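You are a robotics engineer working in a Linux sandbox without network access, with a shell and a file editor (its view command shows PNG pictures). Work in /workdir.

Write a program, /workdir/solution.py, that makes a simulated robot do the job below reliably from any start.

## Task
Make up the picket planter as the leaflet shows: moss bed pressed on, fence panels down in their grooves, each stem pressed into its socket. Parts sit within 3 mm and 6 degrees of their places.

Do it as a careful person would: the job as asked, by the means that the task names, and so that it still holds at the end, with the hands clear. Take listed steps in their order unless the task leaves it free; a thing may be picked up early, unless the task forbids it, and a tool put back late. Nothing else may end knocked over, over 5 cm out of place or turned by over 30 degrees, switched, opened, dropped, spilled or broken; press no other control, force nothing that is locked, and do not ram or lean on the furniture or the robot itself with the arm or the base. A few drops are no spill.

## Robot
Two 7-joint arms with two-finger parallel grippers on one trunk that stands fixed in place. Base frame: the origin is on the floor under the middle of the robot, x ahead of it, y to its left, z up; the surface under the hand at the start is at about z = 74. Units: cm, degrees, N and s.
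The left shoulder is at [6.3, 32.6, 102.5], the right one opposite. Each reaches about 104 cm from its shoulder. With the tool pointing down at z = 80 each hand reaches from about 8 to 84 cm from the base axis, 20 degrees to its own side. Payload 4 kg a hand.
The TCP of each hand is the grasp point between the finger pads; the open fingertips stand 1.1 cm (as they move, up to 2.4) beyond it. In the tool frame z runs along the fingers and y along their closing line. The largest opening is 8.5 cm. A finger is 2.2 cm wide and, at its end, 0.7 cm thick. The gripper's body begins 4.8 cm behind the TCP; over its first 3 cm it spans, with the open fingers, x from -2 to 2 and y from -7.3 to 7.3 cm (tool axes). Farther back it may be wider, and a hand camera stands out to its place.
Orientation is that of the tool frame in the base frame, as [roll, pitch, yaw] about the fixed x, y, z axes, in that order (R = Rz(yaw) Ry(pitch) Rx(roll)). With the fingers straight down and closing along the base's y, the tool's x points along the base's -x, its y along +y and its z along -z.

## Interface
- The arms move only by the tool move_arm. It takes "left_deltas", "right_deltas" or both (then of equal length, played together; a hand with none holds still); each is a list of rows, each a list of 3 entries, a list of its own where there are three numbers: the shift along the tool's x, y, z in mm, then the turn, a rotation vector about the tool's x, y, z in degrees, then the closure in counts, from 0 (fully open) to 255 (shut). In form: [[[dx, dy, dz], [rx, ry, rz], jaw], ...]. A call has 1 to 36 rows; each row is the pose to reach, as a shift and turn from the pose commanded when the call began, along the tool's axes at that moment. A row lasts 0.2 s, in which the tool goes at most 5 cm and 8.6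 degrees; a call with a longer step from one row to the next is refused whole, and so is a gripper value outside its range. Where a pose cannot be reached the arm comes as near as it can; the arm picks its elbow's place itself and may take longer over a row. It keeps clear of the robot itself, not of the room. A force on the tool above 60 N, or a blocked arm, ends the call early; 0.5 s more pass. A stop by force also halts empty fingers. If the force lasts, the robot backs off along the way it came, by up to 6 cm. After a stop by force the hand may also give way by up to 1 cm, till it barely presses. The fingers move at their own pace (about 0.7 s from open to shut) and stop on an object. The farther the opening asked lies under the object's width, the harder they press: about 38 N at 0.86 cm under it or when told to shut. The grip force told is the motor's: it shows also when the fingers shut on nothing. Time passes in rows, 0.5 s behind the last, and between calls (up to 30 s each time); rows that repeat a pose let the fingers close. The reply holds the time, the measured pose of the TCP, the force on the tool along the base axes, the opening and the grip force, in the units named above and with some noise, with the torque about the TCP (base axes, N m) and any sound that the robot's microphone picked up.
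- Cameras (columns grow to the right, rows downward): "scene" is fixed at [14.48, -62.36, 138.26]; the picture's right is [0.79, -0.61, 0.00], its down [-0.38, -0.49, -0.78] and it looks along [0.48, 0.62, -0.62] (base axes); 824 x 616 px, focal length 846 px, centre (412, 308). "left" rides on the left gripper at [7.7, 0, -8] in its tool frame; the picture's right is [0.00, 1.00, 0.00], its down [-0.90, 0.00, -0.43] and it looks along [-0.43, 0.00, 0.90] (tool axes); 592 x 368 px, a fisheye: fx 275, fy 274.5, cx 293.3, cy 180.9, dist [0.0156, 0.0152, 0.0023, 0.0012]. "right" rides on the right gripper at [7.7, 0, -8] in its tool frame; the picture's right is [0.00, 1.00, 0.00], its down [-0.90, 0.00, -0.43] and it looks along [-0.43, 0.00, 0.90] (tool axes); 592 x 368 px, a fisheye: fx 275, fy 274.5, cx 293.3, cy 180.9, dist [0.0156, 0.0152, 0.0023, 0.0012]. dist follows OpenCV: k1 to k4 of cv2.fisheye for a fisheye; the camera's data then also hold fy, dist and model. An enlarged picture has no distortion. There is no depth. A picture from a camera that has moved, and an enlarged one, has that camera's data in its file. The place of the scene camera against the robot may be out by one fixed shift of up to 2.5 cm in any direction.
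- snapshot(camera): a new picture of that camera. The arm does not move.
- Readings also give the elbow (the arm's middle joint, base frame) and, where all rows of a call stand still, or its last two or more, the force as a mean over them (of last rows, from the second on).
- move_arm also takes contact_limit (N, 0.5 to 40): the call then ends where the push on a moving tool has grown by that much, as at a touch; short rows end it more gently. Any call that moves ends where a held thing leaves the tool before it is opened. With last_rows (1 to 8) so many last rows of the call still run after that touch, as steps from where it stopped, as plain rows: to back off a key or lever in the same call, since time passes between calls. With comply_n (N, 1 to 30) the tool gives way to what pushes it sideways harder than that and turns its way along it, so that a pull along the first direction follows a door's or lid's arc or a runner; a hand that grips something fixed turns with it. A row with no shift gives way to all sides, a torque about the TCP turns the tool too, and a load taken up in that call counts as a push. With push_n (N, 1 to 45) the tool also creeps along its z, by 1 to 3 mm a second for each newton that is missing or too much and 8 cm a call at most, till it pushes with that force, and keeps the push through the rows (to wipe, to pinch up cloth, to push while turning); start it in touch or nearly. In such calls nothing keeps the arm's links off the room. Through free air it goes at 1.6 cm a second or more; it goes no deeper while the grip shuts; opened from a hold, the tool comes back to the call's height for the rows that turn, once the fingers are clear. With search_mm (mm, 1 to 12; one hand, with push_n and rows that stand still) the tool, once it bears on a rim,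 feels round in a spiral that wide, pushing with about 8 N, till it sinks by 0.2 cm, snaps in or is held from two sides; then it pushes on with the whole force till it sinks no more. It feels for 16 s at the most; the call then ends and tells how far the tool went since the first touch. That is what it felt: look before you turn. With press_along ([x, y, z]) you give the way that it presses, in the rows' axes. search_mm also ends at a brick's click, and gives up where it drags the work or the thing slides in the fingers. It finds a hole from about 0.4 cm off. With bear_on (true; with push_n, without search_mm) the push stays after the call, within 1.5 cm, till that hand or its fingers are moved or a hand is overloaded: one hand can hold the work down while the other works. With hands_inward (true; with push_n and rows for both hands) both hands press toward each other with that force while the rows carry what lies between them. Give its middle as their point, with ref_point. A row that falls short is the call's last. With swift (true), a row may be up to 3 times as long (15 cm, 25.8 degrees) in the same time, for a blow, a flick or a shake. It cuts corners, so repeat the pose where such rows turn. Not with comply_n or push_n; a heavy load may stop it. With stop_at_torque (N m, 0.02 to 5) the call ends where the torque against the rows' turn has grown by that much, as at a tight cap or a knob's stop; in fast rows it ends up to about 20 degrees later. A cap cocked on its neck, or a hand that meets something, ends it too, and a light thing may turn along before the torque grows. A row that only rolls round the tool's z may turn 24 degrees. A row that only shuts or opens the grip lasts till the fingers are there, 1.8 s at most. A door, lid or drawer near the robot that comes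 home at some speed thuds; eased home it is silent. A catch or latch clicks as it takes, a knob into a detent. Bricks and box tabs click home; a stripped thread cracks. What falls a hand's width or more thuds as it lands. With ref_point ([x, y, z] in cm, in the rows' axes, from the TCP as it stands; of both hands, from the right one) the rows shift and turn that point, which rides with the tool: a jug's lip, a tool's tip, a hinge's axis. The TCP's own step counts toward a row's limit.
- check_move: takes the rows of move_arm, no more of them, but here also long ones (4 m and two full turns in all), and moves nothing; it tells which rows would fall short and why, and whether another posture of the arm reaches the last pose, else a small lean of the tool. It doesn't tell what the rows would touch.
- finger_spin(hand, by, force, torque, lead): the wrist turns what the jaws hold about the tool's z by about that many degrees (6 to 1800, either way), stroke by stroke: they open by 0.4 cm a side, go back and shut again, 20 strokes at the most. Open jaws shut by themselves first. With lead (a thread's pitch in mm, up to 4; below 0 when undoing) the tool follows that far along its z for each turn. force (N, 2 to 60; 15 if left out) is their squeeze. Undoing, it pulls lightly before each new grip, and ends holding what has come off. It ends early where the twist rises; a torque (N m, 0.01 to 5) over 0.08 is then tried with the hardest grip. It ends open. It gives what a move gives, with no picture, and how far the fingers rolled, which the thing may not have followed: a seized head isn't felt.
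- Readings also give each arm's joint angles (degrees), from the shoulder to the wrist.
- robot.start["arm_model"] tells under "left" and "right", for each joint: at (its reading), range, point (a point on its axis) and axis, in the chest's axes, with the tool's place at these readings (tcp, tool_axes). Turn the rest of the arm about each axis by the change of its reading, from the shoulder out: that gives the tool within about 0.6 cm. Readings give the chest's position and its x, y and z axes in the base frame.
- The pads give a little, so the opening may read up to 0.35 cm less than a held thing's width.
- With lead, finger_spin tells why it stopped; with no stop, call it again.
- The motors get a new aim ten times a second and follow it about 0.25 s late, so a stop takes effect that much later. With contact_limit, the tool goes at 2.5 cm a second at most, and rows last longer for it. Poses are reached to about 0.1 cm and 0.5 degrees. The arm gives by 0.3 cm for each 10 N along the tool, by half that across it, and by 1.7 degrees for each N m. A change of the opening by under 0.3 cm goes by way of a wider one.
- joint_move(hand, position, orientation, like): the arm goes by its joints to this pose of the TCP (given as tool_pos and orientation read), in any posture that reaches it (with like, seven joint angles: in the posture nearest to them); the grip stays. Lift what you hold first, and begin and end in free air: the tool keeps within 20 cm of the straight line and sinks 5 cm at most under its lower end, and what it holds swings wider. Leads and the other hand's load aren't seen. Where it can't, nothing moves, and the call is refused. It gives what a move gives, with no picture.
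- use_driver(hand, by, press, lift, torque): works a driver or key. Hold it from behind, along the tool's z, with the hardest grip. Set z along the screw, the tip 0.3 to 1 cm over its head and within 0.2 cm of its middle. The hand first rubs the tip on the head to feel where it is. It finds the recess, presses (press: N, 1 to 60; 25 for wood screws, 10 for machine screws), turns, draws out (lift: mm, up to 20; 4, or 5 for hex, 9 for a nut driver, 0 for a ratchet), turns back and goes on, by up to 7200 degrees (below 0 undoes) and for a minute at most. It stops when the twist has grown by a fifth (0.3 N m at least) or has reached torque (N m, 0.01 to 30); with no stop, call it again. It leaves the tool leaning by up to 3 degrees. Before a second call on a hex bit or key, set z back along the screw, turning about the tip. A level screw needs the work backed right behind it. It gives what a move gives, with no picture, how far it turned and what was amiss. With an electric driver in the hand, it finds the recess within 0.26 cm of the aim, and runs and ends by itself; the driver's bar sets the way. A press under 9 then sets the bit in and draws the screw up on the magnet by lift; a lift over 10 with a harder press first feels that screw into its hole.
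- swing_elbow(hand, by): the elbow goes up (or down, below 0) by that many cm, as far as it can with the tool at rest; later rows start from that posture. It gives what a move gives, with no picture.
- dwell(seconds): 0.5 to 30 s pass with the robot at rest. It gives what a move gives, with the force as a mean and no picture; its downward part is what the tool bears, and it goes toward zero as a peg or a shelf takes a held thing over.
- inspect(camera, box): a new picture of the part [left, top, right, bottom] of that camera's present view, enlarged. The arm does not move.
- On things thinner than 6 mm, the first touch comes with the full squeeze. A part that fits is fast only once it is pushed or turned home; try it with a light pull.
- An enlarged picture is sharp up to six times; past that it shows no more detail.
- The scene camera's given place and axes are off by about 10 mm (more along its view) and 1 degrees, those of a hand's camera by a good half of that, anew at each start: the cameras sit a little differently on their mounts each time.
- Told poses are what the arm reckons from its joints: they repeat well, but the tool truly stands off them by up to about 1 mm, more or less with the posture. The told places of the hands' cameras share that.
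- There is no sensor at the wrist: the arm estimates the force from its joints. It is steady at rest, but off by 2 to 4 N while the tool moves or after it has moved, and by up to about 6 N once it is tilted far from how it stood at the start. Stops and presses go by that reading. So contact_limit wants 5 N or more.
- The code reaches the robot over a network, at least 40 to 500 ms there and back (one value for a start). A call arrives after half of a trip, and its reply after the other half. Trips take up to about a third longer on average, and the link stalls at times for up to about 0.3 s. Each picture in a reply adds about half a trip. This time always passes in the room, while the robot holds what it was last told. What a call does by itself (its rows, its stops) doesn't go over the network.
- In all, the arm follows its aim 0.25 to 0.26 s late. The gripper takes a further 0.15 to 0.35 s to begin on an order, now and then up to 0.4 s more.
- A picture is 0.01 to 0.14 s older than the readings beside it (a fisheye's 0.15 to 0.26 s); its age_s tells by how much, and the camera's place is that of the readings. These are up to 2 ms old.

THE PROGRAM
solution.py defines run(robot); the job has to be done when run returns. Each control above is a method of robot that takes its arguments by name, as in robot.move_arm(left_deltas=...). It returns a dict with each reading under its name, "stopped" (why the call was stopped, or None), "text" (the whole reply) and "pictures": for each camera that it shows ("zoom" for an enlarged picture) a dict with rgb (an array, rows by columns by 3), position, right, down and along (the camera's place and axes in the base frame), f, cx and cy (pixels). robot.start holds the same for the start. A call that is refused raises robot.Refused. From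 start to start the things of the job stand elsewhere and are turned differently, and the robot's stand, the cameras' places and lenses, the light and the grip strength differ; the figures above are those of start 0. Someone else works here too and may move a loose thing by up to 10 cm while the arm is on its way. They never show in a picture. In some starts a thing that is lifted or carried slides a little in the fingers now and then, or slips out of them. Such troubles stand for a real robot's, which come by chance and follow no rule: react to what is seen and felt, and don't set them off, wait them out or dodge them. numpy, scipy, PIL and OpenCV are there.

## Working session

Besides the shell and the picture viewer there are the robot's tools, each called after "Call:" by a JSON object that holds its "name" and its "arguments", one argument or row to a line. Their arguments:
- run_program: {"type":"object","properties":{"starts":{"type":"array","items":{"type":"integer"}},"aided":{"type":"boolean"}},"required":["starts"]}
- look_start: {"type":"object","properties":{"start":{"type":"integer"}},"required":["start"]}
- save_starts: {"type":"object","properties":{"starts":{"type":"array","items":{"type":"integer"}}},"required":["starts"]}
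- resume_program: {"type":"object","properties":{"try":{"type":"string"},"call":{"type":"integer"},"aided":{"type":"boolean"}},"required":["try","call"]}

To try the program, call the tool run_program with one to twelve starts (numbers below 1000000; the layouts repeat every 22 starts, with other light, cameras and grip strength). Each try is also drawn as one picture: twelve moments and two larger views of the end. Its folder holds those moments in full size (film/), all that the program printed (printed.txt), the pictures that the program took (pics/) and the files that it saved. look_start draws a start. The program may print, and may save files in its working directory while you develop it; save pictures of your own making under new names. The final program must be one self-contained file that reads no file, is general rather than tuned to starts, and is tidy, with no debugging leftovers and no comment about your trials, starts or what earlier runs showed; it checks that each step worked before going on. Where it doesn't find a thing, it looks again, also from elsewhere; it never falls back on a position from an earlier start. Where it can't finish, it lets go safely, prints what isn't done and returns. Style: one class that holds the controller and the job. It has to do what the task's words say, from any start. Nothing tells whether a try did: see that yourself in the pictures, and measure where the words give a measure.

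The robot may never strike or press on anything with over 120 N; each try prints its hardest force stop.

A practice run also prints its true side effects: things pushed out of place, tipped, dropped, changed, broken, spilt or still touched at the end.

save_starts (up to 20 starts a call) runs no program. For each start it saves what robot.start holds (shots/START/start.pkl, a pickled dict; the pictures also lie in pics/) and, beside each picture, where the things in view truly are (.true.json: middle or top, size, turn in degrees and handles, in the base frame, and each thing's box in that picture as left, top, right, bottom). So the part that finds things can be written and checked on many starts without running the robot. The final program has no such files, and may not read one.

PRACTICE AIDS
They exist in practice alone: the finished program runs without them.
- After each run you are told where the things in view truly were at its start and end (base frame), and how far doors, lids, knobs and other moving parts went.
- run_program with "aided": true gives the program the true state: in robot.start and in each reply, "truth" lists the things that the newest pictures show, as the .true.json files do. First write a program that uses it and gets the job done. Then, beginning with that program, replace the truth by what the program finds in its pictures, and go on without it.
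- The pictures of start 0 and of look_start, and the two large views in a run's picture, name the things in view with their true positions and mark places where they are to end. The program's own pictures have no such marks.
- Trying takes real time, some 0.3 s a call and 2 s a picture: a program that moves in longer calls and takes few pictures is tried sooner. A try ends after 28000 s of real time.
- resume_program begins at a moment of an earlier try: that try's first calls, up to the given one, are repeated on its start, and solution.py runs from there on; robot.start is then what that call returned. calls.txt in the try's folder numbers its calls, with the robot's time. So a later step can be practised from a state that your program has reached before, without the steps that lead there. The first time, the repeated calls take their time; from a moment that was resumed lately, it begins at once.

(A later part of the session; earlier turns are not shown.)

```bash
cd /workdir && sed -n 1,470p src/job.py
```

```text
# ---------------------------------------------------------------- the job

BACK = 7.0
LIFT = 3.5
HOVER = 6.9
CLEAR = 1.5
TRIES = 9
MOST_STEPS = 30
SURVEY = [(-2, 12, 15), (-4, 12, 40), (-4, 36, 40), (-2, 36, 15), (-2, 24, 22)]
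SIGHT_LINES = np.array([(cos(up) * cos(way), cos(up) * sin(way), sin(up))
                        for up in (30, 43, 56, 69) for way in range(0, 360, 15)])
FRAMINGS = np.array([turn(z=roll) @ turn(y=aside) @ turn(x=-14) @ inv(CAMERA)
                     for roll in range(0, 360, 45) for aside in (-28, 0, 28)])


class PlanterJob:
    """Controls both arms and does the job. A step that does not work out raises RuntimeError and is tried anew."""

    def __init__(self, robot):
        self.robot, self.readings = robot, robot.start
        chest = frame(robot.start["chest position"], np.array(robot.start["chest axes"]).T)
        self.shoulder = {hand: carry(chest, (6, 33 * side, 0)) for hand, side in SIDE.items()}
        self.fisheye = {hand: as_view(robot.start["pictures"][hand]) for hand in SIDE}
        self.mount = dict.fromkeys(SIDE, CAMERA)
        self.tint = dict.fromkeys(SIDE)
        self.opening = dict.fromkeys(SIDE, WIDE)
        self.held = dict.fromkeys(SIDE)
        self.heard, self.checked = "", False
        self.setbacks, self.chance = 0, np.random.default_rng(0)
        self.base = self.board = self.leaflet = None
        self.ground = [block((15, 130), about(100), (0, TABLE + 29))]
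        self.fixtures = []
        self.things, self.misses = [], []

    # ------------------------------------------------------------ what is where

    def tool(self, hand):
        axes = Rotation.from_euler("xyz", self.readings[hand + "_orientation"], degrees=True).as_matrix()
        return frame(self.readings[hand + "_tool_pos"], axes)

    def width(self, hand):
        return self.readings[hand + "_gripper_width"]

    def load(self, hand):
        """Blocks of the hand and of what it holds, in the tool's frame."""
        thing = self.held[hand]
        return np.array([*gripper(self.width(hand)), *(thing.in_hand @ thing.model.blocks if thing else ())])

    def arm(self, hand, parked=False, empty=False):
        """Blocks of a whole arm, as it stands or as it would when parked."""
        tool, elbow = self.tool(hand), np.array(self.readings[hand + "_elbow"])
        if parked:
            tool = self.parking(hand)
            elbow = postures(hand, self.shoulder[hand], tool[None])[2][0]
        load = gripper(self.width(hand)) if empty else self.load(hand)
        return np.array([*tool @ load, limb(elbow, wrist_of(tool)), limb(self.shoulder[hand], elbow)])

    def standing(self, but=None):
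        """Blocks of the things that are not in a hand."""
        return [solid for thing in self.things if thing is not but and thing.in_hand is None and not thing.lost
                for solid in thing.pose @ thing.model.blocks]

    def obstacles(self, hand, but=None, other_parked=False):
        other_arm = grown(self.arm(OTHER[hand], other_parked), 1.5)
        return np.array([*self.ground, *self.fixtures, *self.standing(but), *other_arm])

    def placed(self, kind=None):
        return [thing for thing in self.things if thing.seat is not None and kind in (None, thing.kind)]

    def anchors(self):
        """What the planter's pose is seen by."""
        return [self.base, *self.placed(BED)]

    def loose(self, kind=None):
        return [thing for thing in self.things[1:]
                if thing.seat is None and not thing.lost and kind in (None, thing.kind)]

    def open_seats(self, kind):
        return [seat for seat in SEATS[kind] if all(apart(seat, thing.seat)[0] > 1 for thing in self.placed(kind))]

    def missing(self, kind):
        return len(self.open_seats(kind)) - len(self.loose(kind))

    def seat_under(self, thing):
        """The open seat in which the thing already is, or None."""
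        seat = min((seat @ way for seat in self.open_seats(thing.kind) for way in thing.model.turns),
                   key=lambda seat: np.dot(apart(self.base.pose @ seat, thing.pose), (1, 0.1)))
        return seat if misplacement(thing.pose, self.base.pose @ seat, thing.model) < 0.6 else None

    def sunk(self, thing, poses):
        """How deep the thing would reach into the ground or the planter in each of the poses, beyond a graze."""
        planter = [solid for other in self.anchors() if other is not thing for solid in other.pose @ other.model.blocks]
        return -gaps(poses[:, None] @ thing.model.core, np.array([*self.ground, *planter]), -0.3) - 0.3

    def put_base(self, pose):
        self.base.pose = pose
        for thing in self.placed():
            thing.pose = pose @ thing.seat

    @staticmethod
    def lose(thing, how):
        thing.lost, thing.seat = True, None
        raise RuntimeError(f"the {thing.kind} {how}")

    def whim(self, count=None):
        """Chance amounts to add to merits, so that a step that failed is tried in another way."""
        return 4 * min(self.setbacks, 3) * self.chance.standard_normal(count)

    # ------------------------------------------------------------ moving

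    def take_readings(self, reply):
        self.readings = reply
        self.heard += " ".join(line for line in reply["text"].splitlines() if line.startswith("heard"))
        for hand, thing in self.held.items():
            if thing:
                thing.pose = self.tool(hand) @ thing.in_hand
                if self.width(hand) < min(0.45 * thing.width, 0.3):
                    self.held[hand], thing.in_hand = None, None
                    self.lose(thing, "slipped out of the fingers")

    def command(self, hand, steps, **options):
        jaw = 255 if self.opening[hand] == SHUT else int(np.clip((8.55 - self.opening[hand]) / 0.0335, 0, 255))
        rows = [[(10 * step[:3, 3]).tolist(), turn_of(step).tolist(), jaw] for step in steps]
        self.take_readings(self.robot.move_arm(**{hand + "_deltas": rows}, **options))

    def move(self, hand, *stops, step=4.0, **options):
        """Go in straight lines through the poses and come to rest. False where the arm was stopped or fell short."""
        while len(stops):
            path = between([self.tool(hand), *stops], step)
            path, stops = path[:21], path[21:]
            self.command(hand, inv(self.tool(hand)) @ [*path, *[path[-1]] * 3], **options)
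            distance, angle = apart(path[-1], self.tool(hand))
            if self.readings["stopped"] or distance > 1.5 or angle > 5:
                return False
        return True

    def set_fingers(self, hand, opening):
        self.opening[hand] = opening
        self.command(hand, [np.eye(4)] * 4)

    def swing(self, hand, goal):
        """Go by the joints into the elbow-up posture that the ways are planned for."""
        like = postures(hand, self.shoulder[hand], goal[None])[0][0]
        orientation = Rotation.from_matrix(goal[:3, :3]).as_euler("xyz", degrees=True)
        self.take_readings(self.robot.joint_move(hand=hand, position=goal[:3, 3].tolist(),
                                                 orientation=orientation.tolist(), like=like.tolist()))
        self.command(hand, [np.eye(4)] * 2)

    def room_for(self, hand, poses, load, obstacles):
        """For each tool pose: the joint angles, their margin to the limits and the gap round the load and forearm."""
        angles, margin, elbows = postures(hand, self.shoulder[hand], poses)
        forearms = np.array(list(map(limb, elbows, wrist_of(poses))))
        return angles, margin, gaps(np.concatenate([poses[:, None] @ load, forearms[:, None]], 1), obstacles)

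    def way_to(self, hand, goal):
        """The stops of the shortest free way to a tool pose, or None. It may be narrow only right over its ends."""
        load, obstacles, ends = self.load(hand), self.obstacles(hand), [self.tool(hand), goal]
        stops = [shift(z=rise) @ end for rise in (0, 2, 5, 12, 22) for end in ends]
        stops += [end @ shift(z=-8) for end in ends]
        lifts = len(stops)
        stops += [shift(*12 * unit((self.shoulder[hand] - end[:3, 3])[:2]), rise) @ end
                  for rise in (4, 14) for end in ends]
        stops += [towards(end[:3, 3] + rise * Z, -Z, end[:3, 0] - 0.1 * end[:3, 2])
                  for rise in (10, 20) for end in ends]
        stops += [shift(48, SIDE[hand] * y, 108) @ turn(z=yaw) @ DOWN for y in (0, 35) for yaw in range(-120, 121, 60)]
        _, margins, room = self.room_for(hand, np.array(stops), load, obstacles)

        @cache
        def passable(a, b):
            path = np.array([stops[a], *between([stops[a], stops[b]], 2)])
            angles, margin, gap = self.room_for(hand, path, load, obstacles)
            straight = a < 2 and b < lifts and b % 2 == a
            return (gap.min() > (min(CLEAR, 0.6 * room[a], room[a]) - 0.05 if straight else CLEAR)
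                    and margin.min() > min(4, margins[0] - 2) and abs(np.diff(angles, axis=0)).max() < 200)

        cost = np.array([[6 + np.dot(apart(a, b), (1, 0.2)) for a in stops] for b in stops])
        cost[:, 2:][:, (room[2:] < CLEAR) | (margins[2:] < 4)] = np.inf
        while True:
            previous, chain = dijkstra(cost, indices=0, return_predecessors=True)[1], [1]
            if previous[1] < 0:
                return None
            while chain[0]:
                chain.insert(0, previous[chain[0]])
            barred = next((edge for edge in zip(chain, chain[1:]) if not passable(*sorted(edge))), None)
            if not barred:
                return [stops[k] for k in chain[1:]]
            cost[barred] = np.inf

    def route(self, hand, *goals, ask_room=True):
        """Go to the first of the tool poses to which there is a free way and give its number.

        The other arm makes room if need be.
        """
        for number, goal in enumerate(goals):
            stops = self.way_to(hand, goal)
            if stops:
                if not self.move(hand, *stops):
                    raise RuntimeError(f"the {hand} hand did not get through")
                return number
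        if not ask_room or self.held[OTHER[hand]]:
            raise RuntimeError(f"the {hand} hand has no free way")
        self.route(OTHER[hand], self.parking(OTHER[hand], aside=True), self.parking(OTHER[hand]), ask_room=False)
        return self.route(hand, *goals, ask_room=False)

    def parking(self, hand, aside=False):
        x, y = (38, 57) if aside else (50, 42)
        return shift(x, (self.base.pose[1, 3] if self.base else 0) + y * SIDE[hand], 110) @ DOWN

    def park(self, hand):
        if apart(self.tool(hand), self.parking(hand))[0] > 2:
            self.route(hand, self.parking(hand))

    # ------------------------------------------------------------ looking

    def look(self, hand, points=None):
        """A picture from the hand's camera, enlarged round the points if there are any."""
        tool = self.tool(hand)
        if points is None:
            picture = self.robot.snapshot(camera=hand)["pictures"][hand]
            self.tint[hand] = tint_of(picture["rgb"].astype(float))
        else:
            size = np.array(self.fisheye[hand].rgb.shape[1::-1])
            uv = pixels(self.fisheye[hand], carry(inv(tool @ self.mount[hand]), points)).clip(0, size)
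            middle, half = (uv.min(0) + uv.max(0)) / 2, np.maximum(np.ptp(uv, axis=0) / 2 + 12, 45)
            window = np.r_[(middle - half).clip(0, size - 40), (middle + half).clip(40, size)]
            picture = self.robot.inspect(camera=hand, box=[int(v) for v in window])["pictures"]["zoom"]
        lens = inv(tool @ CAMERA) @ towards(picture["position"], picture["along"], picture["right"])
        return as_view(picture, hand=hand, lens=lens, camera=tool @ self.mount[hand] @ lens, tint=self.tint[hand],
                       fingers=tool @ gripper(self.width(hand))[:7])

    def aim_camera(self, hand, points, sides, but=None, keep_out=()):
        """Bring the camera to where it sees the points freely, from near one of the given sides."""
        middle, distance = points.mean(0), max(22, 1.2 * norm(np.ptp(points, axis=0)))
        screens = np.array([*self.fixtures, *self.standing(but), *self.arm(OTHER[hand], empty=True)])
        poses, merit = [], []
        for line, farther in product(SIGHT_LINES, (0, 7)):
            eye = middle + (distance + farther) * line
            hidden, backdrop = (screened(points, end, screens).mean() for end in (eye, 2 * middle - eye))
            worth = 40 * (np.array(sides) @ line).max() - 50 * hidden - 10 * backdrop - farther / 2
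            poses += list(towards(eye, -line, Z) @ FRAMINGS)
            merit += [worth + self.whim()] * len(FRAMINGS)
        poses = np.array(poses)
        margin, wrists = postures(hand, self.shoulder[hand], poses)[1], wrist_of(poses)
        merit = (merit + np.minimum(margin, 25) / 2 - norm(wrists - wrist_of(self.parking(hand)), axis=1) / 5
                 - norm(turn_of(inv(self.tool(hand)) @ poses), axis=1) / 25)
        order = np.array([k for k in np.argsort(-merit) if margin[k] > 10][:500], int)
        room = self.room_for(hand, poses[order], self.load(hand), np.array([*self.obstacles(hand), *keep_out]))[2]
        order = order[room > 2]
        unlike = np.sort(np.unique(np.round(wrists[order] / 12), axis=0, return_index=True)[1])
        self.route(hand, *poses[order[unlike[:10]]])

    def covers(self, view, thing):
        """The blocks that may hide the thing in a view, in the camera's frame."""
        hands = [solid for hand in SIDE for solid in self.tool(hand) @ gripper(self.width(hand)) if hand != view.hand]
        others = [solid for other in self.things if other is not thing and not other.lost
                  for solid in other.pose @ other.model.blocks]
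        return inv(view.camera) @ np.array([*view.fingers, *hands, *others])

    def calibrate(self, hand):
        """Find how the camera sits on the hand from where it sees the finger pads."""
        sights = []
        for opening in (SHUT, WIDE):
            self.set_fingers(hand, opening)
            self.set_fingers(hand, opening)
            view = self.look(hand, carry(self.tool(hand), PADS[opening].points))
            sights.append((view, PADS[opening], lambda p, lens=view.lens: inv(CAMERA @ nudge(p) @ lens),
                           None, np.zeros((0, 4, 4))))
        for start in sorted(product(np.linspace(-1, 1, 6), np.linspace(-0.8, 0.8, 5), (-1, 0, 1)), key=norm):
            found, _ = fit(sights, [*start, 0, 0, 0], [0.3, 0.3, 0.5, 0.1, 0.1, 0.1], (0.4, 0.3, 0.2))
            found, shares = fit(sights, found, [0.3] * 6, (0.2, 0.1, 0.06))
            if shares.mean() > 0.92:
                self.mount[hand] = CAMERA @ nudge(found)
                return True
        return False

    def fit_thing(self, thing, views, guesses, spread):
        """Fit the thing's pose to the views, from each of the guesses: the best pose and how well each view agrees.

        The base is fitted together with the bed on it.
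        """
        middle, results = middle_of(thing), []
        seen = [(view, part.model, inv(thing.pose) @ part.pose, self.covers(view, part))
                for view, part in product(views, self.anchors() if thing is self.base else [thing])]

        def placing(view, pose):
            return lambda p: inv(view.camera) @ nudge_about(middle, p) @ pose

        for pose, first in product(guesses, ((0.4, 0.25), (1.2, 0.7, 0.4, 0.25))):
            for rough in (True, False):
                sights = [(view, model.rough if rough else model.body, placing(view, pose @ offset),
                           rough and model.cue, covers) for view, model, offset, covers in seen]
                found, shares = fit(sights, np.zeros(6), spread, first if rough else (0.25, 0.15, 0.08))
                pose = nudge_about(middle, found) @ pose
            results.append((pose, np.nan_to_num(shares).reshape(len(views), -1).mean(1)))
        poses, shares = map(np.array, zip(*results))
        moved = norm((poses @ inv(thing.pose) @ np.r_[middle, 1])[:, :3] - middle, axis=1)
        best = np.argmax(shares.mean(1) - 0.05 * moved - 0.2 * self.sunk(thing, poses) + 0.04 * poses[:, 2, 2])
        return poses[best], shares[best]

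    def locate(self, thing):
        """Look at a thing from several sides and renew its pose. False where it is not made out."""
        middle, points = middle_of(thing), corners(thing.pose @ thing.model.blocks)
        hand = min(SIDE, key=lambda hand: norm(self.shoulder[hand] - middle))
        across = np.r_[np.linalg.eigh(np.cov(points[:, :2].T))[1][:, 0], 0]
        along = np.cross(Z, across)
        sides, normal = [across, -across], Z
        if thing.kind in PANELS:
            normal = thing.pose[:3, 1] * np.sign(thing.pose[2, 1])
            sides = [unit(across * np.sign(across @ normal) + 1.5 * way * along) for way in (-1, 0, 1)]
        self.park(OTHER[hand])
        views = []
        for side in sorted(sides, key=lambda side: side @ (middle - self.tool(hand)[:3, 3])):
            self.aim_camera(hand, points, [cos(55) * side + sin(55) * Z], thing)
            views.append(self.look(hand, corners(grown(thing.pose @ thing.model.blocks, 1.5))))
        guesses = [shift(*slide * along) @ thing.pose for slide in (0, -1.4, 1.4)]
        if thing.pose[2, 2] < 0.7:
            angles = np.add.outer(range(0, 360, 90 if thing.kind == SHORT else 180), (0, -14, 14)).ravel()
            guesses = [nudge_about(middle, (0, 0, 0, *angle * normal)) @ pose for pose in guesses for angle in angles]
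        free = not (thing.kind in (BASE, BED) and is_level(thing))
        spread = [1, 1, 0.5, 4, 4, 6] if free else [1, 1, 0.02, 0.002, 0.002, 6]
        if thing.lost:
            scatter = (0.7, 0.7, free, 7 * free, 7 * free, 4)
            guesses += [nudge_about(middle, self.chance.normal(0, scatter)) @ pose for pose in (guesses * 6)[:18]]
        pose, shares = self.fit_thing(thing, views, guesses, spread)
        if thing.kind in PANELS:
            twins = pose, pose @ UPENDED
            votes = [sum(self.fit_thing(thing, [view], [twin], spread)[1][0] for view in views) + twin[2, 2] / 8
                     for twin in twins]
            pose, shares = self.fit_thing(thing, views, [twins[np.argmax(votes)]], spread)
        seen = np.sort(shares)[-2:].mean() > 0.47 and self.sunk(thing, pose[None])[0] < 0.6
        if seen:
            thing.pose = pose
        return seen

    def find_base(self):
        stances = [shift(z=TABLE + BOARD) @ turn(z=yaw) for yaw in range(-90, 90, 5)]
        for x, y in ((42, 20), (32, 26), (52, 23)):
            views = []
            for hand, side in SIDE.items():
                self.swing(hand, shift(x, side * y, 112) @ turn(y=-28) @ DOWN)
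                views.append(self.look(hand))
            score, pose = scan(plan_layers(views, (52, 0), (40, 45), 0.6), KIT[BASE].paint, stances)
            if score > 0.3:
                self.base = new_thing(BASE, pose)
                return
        raise RuntimeError("the planter base was not found")

    def survey(self, offset=(0, 0)):
        """Wide pictures from all over the work."""
        views, over = [], shift(*self.base.pose[:2, 3] + offset, TABLE + 36)
        for hand, side in SIDE.items():
            self.set_fingers(hand, WIDE)
            for x, y, tilt in SURVEY:
                with suppress(self.robot.Refused):
                    self.swing(hand, shift(x, side * y) @ over @ turn(y=-tilt) @ DOWN)
                    views.append(self.look(hand))
            self.swing(hand, self.parking(hand))
        return views

    def find_room(self, views):
        """Find the base, the board and the leaflet; the arms stay over the table."""
        centre, level = self.base.pose[:2, 3], shift(z=TABLE + BOARD)
        plans = plan_layers(views, centre, (40, 70), 0.5)
        self.base.pose = scan(plans, KIT[BASE].paint, [level @ turn(z=yaw) for yaw in range(-90, 90, 2)])[1]
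        self.things = [self.base]
        wood = {"wood": filling([corners(block(about(16), about(44), (-0.1, 0)))], 0.4)}
        self.board = scan(plans, wood, [shift(*-self.base.pose[:2, 3]) @ self.base.pose])[1]
        self.ground = [block((0, 150), about(150), (0, TABLE)), self.board @ BOARD_TOP]
        self.leaflet = find_leaflet(views, self.base.pose)
        self.fixtures = [self.leaflet @ block((-0.5, 5), about(21.7), (0, 31))]
        self.fixtures += [shift(*self.board[:2, 3]) @ block(about(80), (70 * side, 90 * side), (0, 200))
                          for side in (-1, 1)]

    def find_parts(self, views):
        """Find the parts that are not known yet, the surest of each kind first; what is found hides nothing else."""
        for kind in (BED, RED, YELLOW, TUFT, LONG, SHORT):
            model = KIT[kind]
            for _ in range(self.missing(kind)):
                hidden = [self.leaflet @ PAGE, self.base.pose @ FOOTPRINT, *grown(np.array(self.standing()), 0.2)]
                plans = plan_layers(views, self.board[:2, 3] + (3, 0), (30, 62), 0.4, hidden)
                on_board = (abs(carry(inv(self.board), plans.grid)[..., :2]) < (13, 42.5)).all(-1)
                for rest in model.rests:
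                    upright = rest[2, 2] > 0.7
                    yaws = range(0, 360, 10) if not upright else [0] if model.turns is ANY_TURN else range(0, 180, 5)
                    levels = [TABLE + BOARD] if upright else [TABLE + BOARD, TABLE]
                    poses = [shift(z=z) @ turn(z=yaw) @ rest for z in levels for yaw in yaws]
                    score, pose = scan(plans, model.paint, poses, on_board if "pale" in model.paint else 1)
                    if score > (0.15 if kind in PANELS else 0.27):
                        self.things.append(new_thing(kind, pose))
                        break

    def backing_for(self, thing, views):
        """How the views back poses of the thing. Other things of its colours don't count, nor does the pale table."""
        alike = [solid for other in self.things if other is not thing and not other.lost
                 and other.model.paint.keys() & thing.model.paint.keys() for solid in other.pose @ other.model.blocks]
        masks = [uncovered(view, [self.leaflet @ PAGE, *alike]) for view in views]
        if "pale" in thing.model.paint:
            board = grown(self.board @ BOARD_TOP[None], -0.5)
            masks = [mask * silhouette(view, board) for view, mask in zip(views, masks)]
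        return backing(views, masks, thing.model)

    def search(self, thing, views):
        """The pose, in any attitude and round its last place, in which the views show most of a lost part."""
        backed, middle, count = self.backing_for(thing, views), middle_of(thing), 20000
        points = np.array([(*corner, 1) for corner in corners(thing.model.blocks)]).T

        def merits(poses):
            tipped = norm(poses[:, 2, :2], axis=1) * (thing.kind == BED)
            return backed(poses) - 0.2 * self.sunk(thing, poses) - 0.1 * tipped

        tumbles = nudges(self.chance.normal(0, (6, 6, 0, 40, 40, 40), (count, 6)))
        seeds = shift(*middle) @ tumbles @ shift(*-middle) @ thing.pose
        seeds[:, 2, 3] += TABLE + self.chance.exponential(3, count) - (seeds[:, 2] @ points).min(1)
        seeds = np.concatenate([seeds, self.base.pose @ np.array(self.open_seats(thing.kind))])
        pose, merit = evolve(merits, seeds, (0.8, 0.8, 0.8, 8, 8, 8), self.chance)
        if pose[2, 2] < 0 and thing.model.turns is HALF_TURNS:
            pose = pose @ nudge_about(carry(inv(thing.pose), middle), (0, 0, 0, 0, 180, 0))
        on_board = towards((*pose[:2, 3], TABLE + BOARD), Z, pose[:3, 0])
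        if thing.kind == BED and np.dot(apart(pose, on_board), (1, 0.1)) < 1.2:
            pose = on_board
        return [pose] if merit > 0.05 else []

    def follow_base(self, views):
        """Find the base anew, with the bed if that is on, in case it was moved."""
        parts = [(self.backing_for(thing, views), inv(self.base.pose) @ thing.pose) for thing in self.anchors()]
        spread = np.array([1, 1, 0, 0, 0, 2])
        seeds = self.base.pose @ nudges(np.linspace(0, 6, 3000)[:, None] * self.chance.normal(0, spread, (3000, 6)))
        pose, _ = evolve(lambda poses: sum(merits(poses @ seat) for merits, seat in parts),
                         seeds, spread / 2, self.chance)
        moved = apart(pose, self.base.pose)[0] > 1.5
        self.fix_base(pose if moved else self.base.pose, needed=moved)

    def fix_base(self, guess, needed=True):
        self.put_base(shift(z=TABLE + BOARD - guess[2, 3]) @ guess)
        if not self.locate(self.base) and needed:
            raise RuntimeError("the planter base could not be made out")
        self.put_base(self.base.pose)

    def find_again(self, views):
        """Search for the parts that are lost or not seen where they were. One lost over a seat may now be in it."""
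        for thing in self.loose():
            thing.lost = self.backing_for(thing, views)(thing.pose[None])[0] < 0
        for thing in self.things:
            if thing.lost and self.missing(thing.kind):
                last, seats = thing.pose, self.base.pose @ np.array(self.open_seats(thing.kind))
                below = [seat for seat in seats if norm((seat - last)[:2, 3]) < 4]
                for thing.pose in [*self.search(thing, views), *below, last]:
                    thing.lost = not self.locate(thing)
                    if not thing.lost:
                        break
        self.find_parts(views)

    def find_holders(self, views):
        """The rack lies under the panels; a holder spans two tulips and its dark empty hole."""
        plans = plan_layers(views, self.board[:2, 3], (20, 48), 0.2)
        dark = cv2.dilate(plans.layer("dark", TABLE + BOARD + 1.6), np.ones((5, 5)))
        tulips = [thing.pose[:3, 3] for thing in self.things if thing.kind in TULIPS]
        for a, b in product(tulips, repeat=2):
            holes = [dark.flat[norm(plans.grid[..., :2] - end[:2], axis=-1).argmin()] for end in (2 * a - b, 2 * b - a)]
            if 1 < norm(a - b) < 8 and holes[0] >= holes[1]:
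                self.fixtures.append(towards(a, Z, a - b) @ block(about(8.6), about(1.3), (-0.2, 1.4)))
        self.fixtures += [thing.pose @ block(about(1.9), about(1.15), (0, 1.6))
                          for thing in self.things if thing.kind in PANELS]

    # ------------------------------------------------------------ planning

    def rate(self, hand, thing, grip, poses, rise=LIFT, slack=0.0):
        """How well the hand can take or leave the thing in each of the poses with that grip; -inf where it can't.

        With slack it may graze what stands about by that much; the less the fingers do, the better.
```

```bash
cd /workdir && sed -n 470,939p src/job.py
```

```text
        With slack it may graze what stands about by that much; the less the fingers do, the better.
        """
        tools, blocks = poses @ grip.tool, gripper(grip.opening)
        obstacles = self.obstacles(hand, thing, other_parked=True)
        obstacles[len(self.ground):] = grown(obstacles[len(self.ground):], -slack)
        stations = np.stack([tools, tools @ shift(z=-BACK / 2), tools @ shift(z=-BACK), shift(z=rise / 2) @ tools,
                             shift(z=rise) @ tools], 1)
        margin = postures(hand, self.shoulder[hand], stations.reshape(-1, 4, 4))[1].reshape(-1, 5).min(1)
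        able, merit = margin > 8, np.full(len(poses), -np.inf)
        fingers = np.array([*blocks[:4], *gripper(grip.width)[:2]])
        finger_room = np.zeros(len(poses))
        finger_room[able] = gaps(tools[able, None] @ fingers, obstacles, slack + 0.1)
        able &= finger_room > 0.03
        if able.any():
            room = self.room_for(hand, stations[able].reshape(-1, 4, 4), blocks[4:], obstacles)[2].reshape(-1, 5).min(1)
            merit[able] = np.where(room > 0.35, np.minimum(margin[able], 25) + 8 * np.minimum(room, 1.5), -np.inf)
        return merit + 100 * (finger_room - slack)

    def missed_before(self, tools):
        """Which of the tool poses are, in direction and place, like one in which the fingers failed to get hold."""
        known = np.array(self.misses).reshape(-1, 1, 4, 4)
        return (norm((known - tools)[..., :3, 2:], axis=-2) < (0.4, 1.2)).all(-1).any(0)

    def seats_for(self, thing):
        """The poses on the base in which the thing may go next: where no loose part lies, and on the far side first."""
        seats = np.array(self.open_seats(thing.kind))
        strays = [solid for other in self.loose() if other is not thing for solid in other.pose @ other.model.blocks]
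        room = gaps(self.base.pose @ seats[:, None] @ thing.model.blocks, np.array([*self.fixtures, *strays]), 0.3)
        seats = seats[room == room.max()]
        return np.concatenate([seat @ thing.model.turns for seat in seats if seat[0, 3] == seats[0, 0, 3]])

    def rate_seats(self, hand, thing, grip, poses):
        """How well the thing, gripped in each of the poses, goes to each of its seats. Tulips keep their heading."""
        goals = self.base.pose @ self.seats_for(thing)
        turning = norm(turn_of((inv(poses)[:, None] @ goals).reshape(-1, 4, 4)), axis=1).reshape(len(poses), -1)
        merit = self.rate(hand, thing, grip, goals, HOVER) if grip.firm else -np.inf
        return merit - turning / (1 if thing.kind in TULIPS else 30)

    def clear_spots(self, thing, rests):
        """Poses in which the thing, in one of the attitudes, would be on the board and clear of all else."""
        spots = np.array([self.board @ shift(x, y) @ turn(z=yaw) @ rest for rest in rests
                          for x in range(-12, 13, 4) for y in range(-36, 37, 8) for yaw in range(0, 360, 30)])
        blocks = spots[:, None] @ thing.model.blocks
        inside = abs(corners(inv(self.board @ BOARD_TOP) @ blocks)[:, :2]).reshape(len(spots), -1).max(1) < 0.97
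        return spots[inside][gaps(blocks[inside], np.array([*self.fixtures, *self.standing(thing)])) > 2]

    def rate_spots(self, thing):
        """Poses in which the thing would lie clear on the board, and how well it gets from each to a seat."""
        spots = self.clear_spots(thing, thing.model.rests[-1:])
        setters = [SimpleNamespace(merit=self.rate_seats(hand, thing, grip, thing.pose[None]).max() - grip.cost,
                                   hand=hand, grip=grip)
                   for hand, grip in product(SIDE, thing.model.grips)]
        onward = np.full(len(spots), -np.inf)
        for way, half in product(best_of(setters, 40) if len(spots) else (), HALF_TURNS):
            if (spots[0] @ half @ way.grip.tool)[2, 2] < -0.3:
                onward = np.maximum(onward, self.rate(way.hand, thing, way.grip, spots @ half) + way.merit)
        onward -= norm(spots[:, :3, 3] - thing.pose[:3, 3], axis=1) / 8
        able = onward > -np.inf
        return np.concatenate([spots[able] @ half for half in HALF_TURNS]), np.tile(onward[able], 2)

    def plan(self, thing, slack):
        """The best ways to take the thing so that it can go to a seat, or else so that it can be gripped anew."""
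        leans = (0, -9, 9) if thing.kind == BED else (0,)
        takes = np.concatenate([thing.model.turns @ nudge_about(2 * Z, (0, 0, 0, 0, lean, 0)) for lean in leans])
        direct, takers = [], []
        for hand, grip in product(SIDE, thing.model.grips):
            take = self.rate(hand, thing, grip, thing.pose @ takes, slack=slack)
            take += self.whim() - grip.cost - 100 * abs(takes[:, 2, 0])
            take[self.missed_before(thing.pose @ takes @ grip.tool)] -= np.inf if slack else 25
            if take.max() > -np.inf:
                merit = take + self.rate_seats(hand, thing, grip, thing.pose @ takes).max(1)
                direct.append(SimpleNamespace(merit=merit.max(), hand=hand, grip=grip, take=takes[merit.argmax()]))
                takers.append(SimpleNamespace(merit=take.max(), hand=hand, grip=grip, take=takes[take.argmax()]))
        if best_of(direct) or not takers:
            return best_of(direct, 4)
        takers = best_of(takers, 16)
        if thing.kind in PANELS:
            for way in takers:
                way.merit += max((second.merit for second in second_grips(thing.model, way.grip)), default=-np.inf)
        else:
            spots, onward = self.rate_spots(thing)
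            for way in takers:
                way.merit += np.max(self.rate(way.hand, thing, way.grip, spots) + onward) if len(spots) else -np.inf
        return best_of(takers, 4)

    # ------------------------------------------------------------ handling

    def approach(self, thing, way):
        """Bring the open hand in front of the thing. False where there is no free way."""
        self.set_fingers(way.hand, way.grip.opening)
        stops = self.way_to(way.hand, thing.pose @ way.take @ way.grip.tool @ shift(z=-BACK))
        return bool(stops) and self.move(way.hand, *stops)

    def grasp(self, thing, way):
        """Grip the thing after a last look at it. If the other hand holds it, that one lets go."""
        hand, grip, take = way.hand, way.grip, way.take
        givers = [other for other in SIDE if self.held[other]]
        views = [self.look(each, corners(grown(thing.pose @ thing.model.blocks, 1))) for each in (hand, *givers)]
        spread = [0.3, 0.3, 0.3, 4, 4, 4] if givers else [0.5, 0.5, 0.001, 0.002, 0.002, 2]
        guesses = [shift(x, y) @ thing.pose for x, y in product((0, -0.5, 0.5), repeat=2)]
        pose, shares = self.fit_thing(thing, views, guesses, spread)
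        if shares.max() < 0.35 or apart(pose, thing.pose)[0] > 1.3 + len(givers):
            self.lose(thing, "is not where it was seen")
        thing.pose, tool = pose, pose @ take @ grip.tool
        if self.move(hand, tool @ shift(z=-5), tool @ shift(z=-0.8), step=0.5, contact_limit=10):
            self.move(hand, tool, step=0.2, contact_limit=8)
        if apart(self.tool(hand), tool)[0] > 0.5:
            self.misses.append(tool)
            self.withdraw(hand)
            self.lose(thing, "was not reached by the fingers")
        if grip.feel:
            self.move(hand, tool @ shift(z=grip.feel), step=0.08, contact_limit=6)
            self.move(hand, self.tool(hand) @ shift(z=fingertip(grip.opening) - fingertip(grip.width)))
        self.set_fingers(hand, SHUT)
        least = 0.6 * grip.width if grip.firm else min(0.6 * grip.width, 0.35)
        most = 1.4 * grip.width if grip.firm else grip.opening - 0.2
        if not least < self.width(hand) < most:
            self.misses.append(tool)
            self.set_fingers(hand, grip.opening)
            self.withdraw(hand)
            self.lose(thing, "was missed by the fingers")
        for giver in givers:
            self.release(giver)
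        self.held[hand], thing.grip, thing.width, thing.lost = thing, grip, self.width(hand), False
        thing.in_hand = inv(self.tool(hand)) @ pose @ take
        thing.in_hand[1, 3] = inv(grip.tool)[1, 3]
        thing.pose = self.tool(hand) @ thing.in_hand

    def pick(self, thing, way):
        """Grip the thing and lift it, unless it has fallen into a seat and is fast there."""
        self.grasp(thing, way)
        seat = self.seat_under(thing)
        if seat is not None and self.is_fast(way.hand, self.base.pose @ seat):
            self.leave_seated(way.hand, seat)
        elif not self.move(way.hand, shift(z=LIFT) @ self.tool(way.hand), step=1):
            raise RuntimeError(f"the {thing.kind} did not come up")

    def shove(self, thing):
        """Push a panel along by its end, till it is clear of the one it leans on. False where there is no room."""
        stroke = np.array([shift(-x) for x in np.linspace(0, 6, 4)])
        ways, others = [], np.array(self.standing(thing))
        for hand, grip, take in product(SIDE, thing.model.shoves, HALF_TURNS):
            poses = thing.pose @ take @ stroke
            if gaps(poses[None] @ thing.model.blocks, others)[0] > -0.4:
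                merit = self.rate(hand, thing, grip, poses, slack=0.15).min() + self.whim()
                ways.append(SimpleNamespace(merit=merit, hand=hand, grip=grip, take=take))
        for way in best_of(ways, 4):
            self.park(OTHER[way.hand])
            if self.approach(thing, way):
                start, end = thing.pose @ way.take @ stroke[[0, -1]] @ way.grip.tool
                if self.move(way.hand, start, step=0.5, contact_limit=10):
                    self.move(way.hand, end, step=0.3, contact_limit=10)
                    thing.pose = thing.pose @ way.take @ shift(-max(0, apart(start, self.tool(way.hand))[0] - 1))
                    self.move(way.hand, thing.pose @ way.grip.tool)
                self.withdraw(way.hand)
                return True
        return False

    def bring(self, hand, pose, rise=0.0):
        """The tool pose that has the held thing in the given pose, or above it."""
        return shift(z=rise) @ pose @ inv(self.held[hand].in_hand)

    def withdraw(self, hand):
        self.move(hand, self.tool(hand) @ shift(z=-BACK), step=1.5, contact_limit=20)

    def release(self, hand):
        thing, self.held[hand] = self.held[hand], None
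        thing.in_hand = None
        self.set_fingers(hand, thing.grip.opening)
        self.withdraw(hand)

    def leave_seated(self, hand, seat):
        thing = self.held[hand]
        thing.seat, thing.pose = seat, self.base.pose @ seat
        self.release(hand)

    def put_down(self, hand, spots):
        """Lower the held thing onto the first of the spots that can be reached, and let go."""
        spot = spots[self.route(hand, *(self.bring(hand, spot, 4) for spot in spots))]
        if self.move(hand, self.bring(hand, spot, 1), contact_limit=8):
            self.move(hand, self.bring(hand, spot, 0.05), step=0.2, contact_limit=6)
        self.release(hand)

    def lay_down(self, hand):
        """Put the held thing on the board, such that it can be taken anew in a better grip."""
        thing = self.held[hand]
        spots, onward = self.rate_spots(thing)
        self.put_down(hand, spots[ranking(self.rate(hand, thing, thing.grip, spots) + onward)] if len(spots) else ())

    def set_aside(self, hand):
        """Put the held thing on the board just as it hangs in the fingers; it is then to be looked for."""
        thing = self.held[hand]
        attitude = frame(axes=thing.pose[:3, :3])
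        spots = self.clear_spots(thing, [shift(z=-corners(attitude @ thing.model.blocks)[:, 2].min()) @ attitude])
        self.put_down(hand, sorted(spots, key=lambda spot: np.dot(apart(spot, thing.pose), (1, 0.1)))[:40])
        thing.lost = True

    def pass_on(self, hand):
        """Hold the thing up for the other hand, which takes it in a grip that is good for setting it."""
        thing, taker = self.held[hand], OTHER[hand]
        spots = shift(48, 0, 104) @ nudges(self.chance.normal(0, (0, 6, 0, 110, 110, 110), (500, 6)))

        def ease(which, grip, poses):
            own_side = SIDE[which] * (wrist_of(poses @ grip.tool) - poses[:, :3, 3])[:, 1]
            return self.rate(which, thing, grip, poses) + np.minimum(own_side, 20)

        holding, ways = ease(hand, thing.grip, spots), second_grips(thing.model, thing.grip)
        for way in ways:
            merit = holding + ease(taker, way.grip, spots @ way.take)
            way.hand, way.spot = taker, spots[merit.argmax()]
            way.merit += merit.max() + self.rate_seats(taker, thing, way.grip, thing.pose[None]).max() + self.whim()
        for way in best_of(ways, 4):
            self.park(taker)
            self.route(hand, self.bring(hand, way.spot))
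            if self.approach(thing, way):
                self.grasp(thing, way)
                self.withdraw(hand)
                return
        raise RuntimeError(f"the {thing.kind} could not be handed over")

    def measure(self, hand, seat, leeway):
        """Look at the held thing and the planter with both cameras.

        Renews how the thing sits in the hand and where the planter stands; gives the seat's pose.
        """
        thing, tool, goal = self.held[hand], self.tool(hand), self.base.pose @ seat
        points = np.vstack([corners(thing.pose @ thing.model.blocks), corners(grown(goal @ thing.model.blocks[:1], 4))])
        views = [self.look(hand, points), self.look(OTHER[hand], points)]

        def sight(view, body):
            def place(p):
                camera = view.camera if view.hand == hand else nudge_about(goal[:3, 3], p[12:]) @ view.camera
                if body is thing:
                    return inv(camera) @ tool @ nudge(p[:6]) @ thing.in_hand
                return inv(camera) @ nudge_about(goal[:3, 3], p[6:12]) @ body.pose
            return view, body.model.body, place, None, self.covers(view, body)

        part = [sight(view, thing) for view in views]
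        planter = [sight(view, body) for view in views for body in self.anchors()]
        loose, arms = thing.model.play, np.array([0.15, 0.15, 0.1, 0.02, 0.02, 0.4, 0.1, 0.1, 0.1, 0.2, 0.2, 0.2])
        found, _ = fit(planter, np.zeros(18), [*loose, *arms], (0.4, 0.25, 0.12))
        merits = backing(views, [uncovered(view, tool @ gripper(self.width(hand))[:7]) for view in views], thing.model)

        def best_from(starts):
            fits = [fit(part, [*start, *found[6:]], [*loose, *arms / 100], (0.6, 0.35, 0.2, 0.1)) for start in starts]
            backed = merits(tool @ nudges(np.array([values[:6] for values, _ in fits])) @ thing.in_hand)
            agreed = [np.nansum(shares) - 0.03 * norm(values[:6] / loose) for values, shares in fits]
            return fits[np.argmax(agreed + (1 + self.setbacks) * backed)][0]

        starts = [np.zeros(6)]
        if leeway:
            swings = nudges(np.outer(np.arange(-70, 71, 2), (0, 0, 0, 0, 1, 0)))
            slid, _ = evolve(lambda slides: merits(tool @ slides @ thing.in_hand),
                             swings, np.array(loose) / 2, self.chance)
            starts = [(x, 0, z, 0, tilt, 0) for x, z, tilt in product((0, -1.2, 1.2), (0, -0.7, 0.7), (0, -10, 10))]
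            starts += [six_of(slid), *self.chance.normal(0, (1.2, 0, 1.2, 0, 18, 0), (30, 6))]
        found = best_from(starts)
        if leeway and thing.kind in PANELS:
            held = nudge(found[:6]) @ thing.in_hand
            found = best_from([six_of(held @ shift(way * PICKET_PITCH) @ inv(thing.in_hand)) for way in (0, -1, 1)])
        found, shares = fit(part + planter, found, [*loose, *arms / 2], (0.25, 0.15, 0.1, 0.06))
        if not (np.nanmin(shares[:2], initial=1) > 0.3 and shares[1] > 0.3 and np.nanmean(shares[2:]) > 0.3):
            raise RuntimeError(f"the {thing.kind} could not be made out in the hand")
        thing.in_hand = nudge(found[:6]) @ thing.in_hand
        thing.pose, thing.grip = tool @ thing.in_hand, thing.grip._replace(tool=inv(thing.in_hand))
        self.put_base(nudge_about(goal[:3, 3], found[6:12] * (1, 1, 1, 0, 0, 1)) @ self.base.pose)
        if norm(found[3:6]) > 20:
            raise RuntimeError(f"the {thing.kind} has turned in the fingers")
        return self.base.pose @ seat

    def watch(self, hand, goal):
        """Bring the other hand to where it sees the held thing over its seat and is out of the way."""
        thing, tool = self.held[hand], self.bring(hand, goal)
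        sides = [cos(35) * side * tool[:3, 1] + sin(35) * Z for side in (-1, 1)]
        swept = np.concatenate([tool @ shift(z=-back) @ gripper(thing.grip.opening) for back in (0, BACK)])
        points = thing.model.body.points
        points = points[points[:, 2] < PANEL_HEIGHT + 0.1]
        points = carry(thing.pose, points[::len(points) // 60])
        self.aim_camera(OTHER[hand], points, sides, keep_out=grown(swept[6:], 1.5))

    def line_up(self, hand, seat):
        """Bring the held thing's foot just over its seat; gives the seat's pose."""
        thing, model = self.held[hand], self.held[hand].model
        for attempt in range(3):
            before, goal = thing.pose, self.measure(hand, seat, attempt == 0)
            miss = max(misplacement(thing.pose, shift(z=HOVER) @ goal, model), apart(before, thing.pose)[1] / 8)
            self.move(hand, self.bring(hand, goal, HOVER))
            if miss < 0.4:
                break
        for _ in range(5):
            self.move(hand, self.bring(hand, goal, model.entry), step=0.5, contact_limit=8)
            if misplacement(thing.pose, shift(z=thing.pose[2, 3] - goal[2, 3]) @ goal, model) < 0.07:
                break
        return goal

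    def insert(self, hand, seat, goal):
        """Put the lined-up thing in. A panel is seen to run in both grooves; the other parts are heard to snap."""
        thing, model = self.held[hand], self.held[hand].model
        self.heard = ""
        if not model.snaps:
            self.move(hand, self.bring(hand, goal, model.entry - 1.6), step=0.15, contact_limit=6)
            goal = self.measure(hand, seat, False)
            if misplacement(thing.pose, shift(z=model.entry - 1.6) @ goal, model) > 0.5:
                return False
        for force in (13, 22) if model.snaps else (6, 10):
            self.press(hand, goal, force)
            if "snap" in self.heard if model.snaps else thing.pose[2, 3] < goal[2, 3] + 0.2:
                return True
        return False

    def seat(self, hand, seats):
        """Put the held thing into one of the seats and let go of it."""
        thing = self.held[hand]
        seat = seats[self.route(hand, *(self.bring(hand, goal, HOVER) for goal in self.base.pose @ seats))]
        self.watch(hand, self.base.pose @ seat)
        for _ in range(2):
            goal = self.line_up(hand, seat)
            if self.insert(hand, seat, goal) or self.is_fast(hand, goal):
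                self.leave_seated(hand, seat)
                return
        raise RuntimeError(f"the {thing.kind} did not go home")

    def is_fast(self, hand, goal):
        """Draw the held thing back up with a light pull; True where it is in its seat and holds against that."""
        thing = self.held[hand]
        above = shift(z=goal[2, 3] + HOVER - thing.pose[2, 3]) @ self.tool(hand)
        if self.move(hand, above, step=0.2, contact_limit=7):
            return False
        if misplacement(thing.pose, goal, thing.model) < 0.5:
            return True
        self.move(hand, above, step=0.2, contact_limit=20)
        return False

    def press(self, hand, goal, force):
        """Push the held thing down to its seat, till it resists by that force, and ease off."""
        model, idle = self.held[hand].model, self.readings[hand + "_contact_force"][2]
        rise = min(0.6, self.held[hand].pose[2, 3] - goal[2, 3])
        if self.move(hand, self.bring(hand, goal, rise), step=0.25, contact_limit=force):
            beyond = 0.05 * force if model.snaps else 0.1
            self.move(hand, self.bring(hand, goal, -beyond), step=0.07, contact_limit=force)
        surplus = self.readings[hand + "_contact_force"][2] - idle - 3
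        if surplus > 0:
            self.move(hand, shift(z=0.03 * surplus) @ self.tool(hand))

    # ------------------------------------------------------------ the steps

    def prepare(self):
        for hand in SIDE:
            self.swing(hand, self.parking(hand))
        self.find_base()
        for hand in SIDE:
            self.swing(hand, self.parking(hand))
            if not self.calibrate(hand):
                raise RuntimeError(f"the {hand} camera could not be calibrated")
        views = self.survey()
        self.find_room(views)
        self.find_parts(views)
        self.find_holders(views)
        self.fix_base(self.base.pose)

    def fetch(self, kind):
        """Pick up a loose part of that kind: first one that has fallen, else the nearest to the planter.

        A panel that can't be gripped is pushed clear instead. False where nothing can be done.
        """
        loose = sorted(self.loose(kind),
                       key=lambda thing: 30 * is_level(thing) + apart(thing.pose, self.base.pose)[0] + self.whim())
        for slack, thing in product((0, 0.25, 0.5), loose):
            if not (slack or is_level(thing) or self.locate(thing)):
                self.lose(thing, "is not where it was seen")
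            for way in self.plan(thing, slack):
                self.park(OTHER[way.hand])
                if self.approach(thing, way):
                    self.pick(thing, way)
                    return True
        return any(self.shove(thing) for thing in loose if kind in PANELS and not is_level(thing))

    def deliver(self, hand):
        """Set the held part or, where its grip will not do for that, see to a better one."""
        thing = self.held[hand]
        seats = self.seats_for(thing)[ranking(self.rate_seats(hand, thing, thing.grip, thing.pose[None])[0])]
        if len(seats):
            self.seat(hand, seats)
        elif thing.kind in PANELS:
            self.pass_on(hand)
        else:
            self.lay_down(hand)

    def inspect_planter(self):
        """Look at both halves of the planter and see that panels and stems are in their seats."""
        for hand, side in SIDE.items():
            self.park(OTHER[hand])
            parts = [thing for thing in self.placed() if thing.kind != BED and side * thing.seat[1, 3] > 0]
            points = np.vstack([corners(thing.pose @ thing.model.blocks) for thing in parts])
            views = []
            for way in (-1, 1):
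                self.aim_camera(hand, points, [unit(np.array([way, 0.6 * side, 0.8]))])
                views.append(self.look(hand, points))
            for thing in parts:
                pose, shares = self.fit_thing(thing, views, [thing.pose], [0.3, 0.3, 0.3, 2, 2, 2])
                if shares.max() < 0.35 or apart(pose, thing.pose)[0] > 1:
                    self.lose(thing, "is not in its seat")
        self.checked = True

    def advance(self):
        """Add a part, in the leaflet's order, or at last inspect the planter.

        Where a part stays out of reach, the others of its stage go first; they may be what hems it in.
        """
        kinds = [kind for kind in SEATS if self.open_seats(kind)]
        if not kinds:
            self.inspect_planter()
        elif not any(self.held.values()):
            due = [kind for kind in kinds if STAGE[kind] == STAGE[kinds[0]]] if self.setbacks > 1 else kinds[:1]
            if not any(self.fetch(kind) for kind in due):
                self.misses.clear()
                raise RuntimeError(f"no {kinds[0]} can be taken")
        for hand in [hand for hand in SIDE if self.held[hand]]:
            self.deliver(hand)

    def retreat(self, hand):
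        """Park the hand in the planned posture; where no way is found, it goes up as far as the other arm allows."""
        try:
            self.park(hand)
        except RuntimeError:
            rises = np.linspace(0, max(0, TABLE + 28 - self.tool(hand)[2, 3]), 12)
            stops = np.array([shift(z=rise) @ self.tool(hand) for rise in rises])
            free = self.room_for(hand, stops[1:], self.load(hand), self.arm(OTHER[hand]))[2] > CLEAR
            self.move(hand, stops[np.argmin([*free, False])], contact_limit=20)
        self.swing(hand, self.parking(hand))

    def clear_work(self, let_go):
        for hand in SIDE:
            self.retreat(hand)
        for hand in SIDE:
            if let_go and self.held[hand]:
                self.set_aside(hand)
                self.retreat(hand)

    def recover(self):
        """Clear the work and, unless a part stays in hand, look for everything anew and from other places."""
        self.clear_work(let_go=self.setbacks % 3 == 0)
        if self.board is not None and not any(self.held.values()):
            views = self.survey((3 * cos(130 * self.setbacks), 5 * sin(130 * self.setbacks)))
            self.find_again(views)
            self.follow_base(views)

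    def persist(self, step, *arguments):
        """Try a step till it works out; False if it never does."""
        for self.setbacks in range(TRIES):
            try:
                if self.setbacks:
                    self.recover()
                step(*arguments)
                return True
            except (RuntimeError, ValueError, self.robot.Refused) as trouble:
                print(f"Setback: {trouble}.")
        return False

    def run(self):
        going = self.persist(self.prepare)
        for _ in range(MOST_STEPS):
            going = going and not self.checked and self.persist(self.advance)
        self.persist(self.clear_work, True)
        missing = [f"{len(self.open_seats(kind))} x {kind}" for kind in SEATS if self.open_seats(kind)]
        print("The planter is made up." if self.checked else "Not done: " + ", ".join(missing or ["the last check"]))


def run(robot):
    PlanterJob(robot).run()
```

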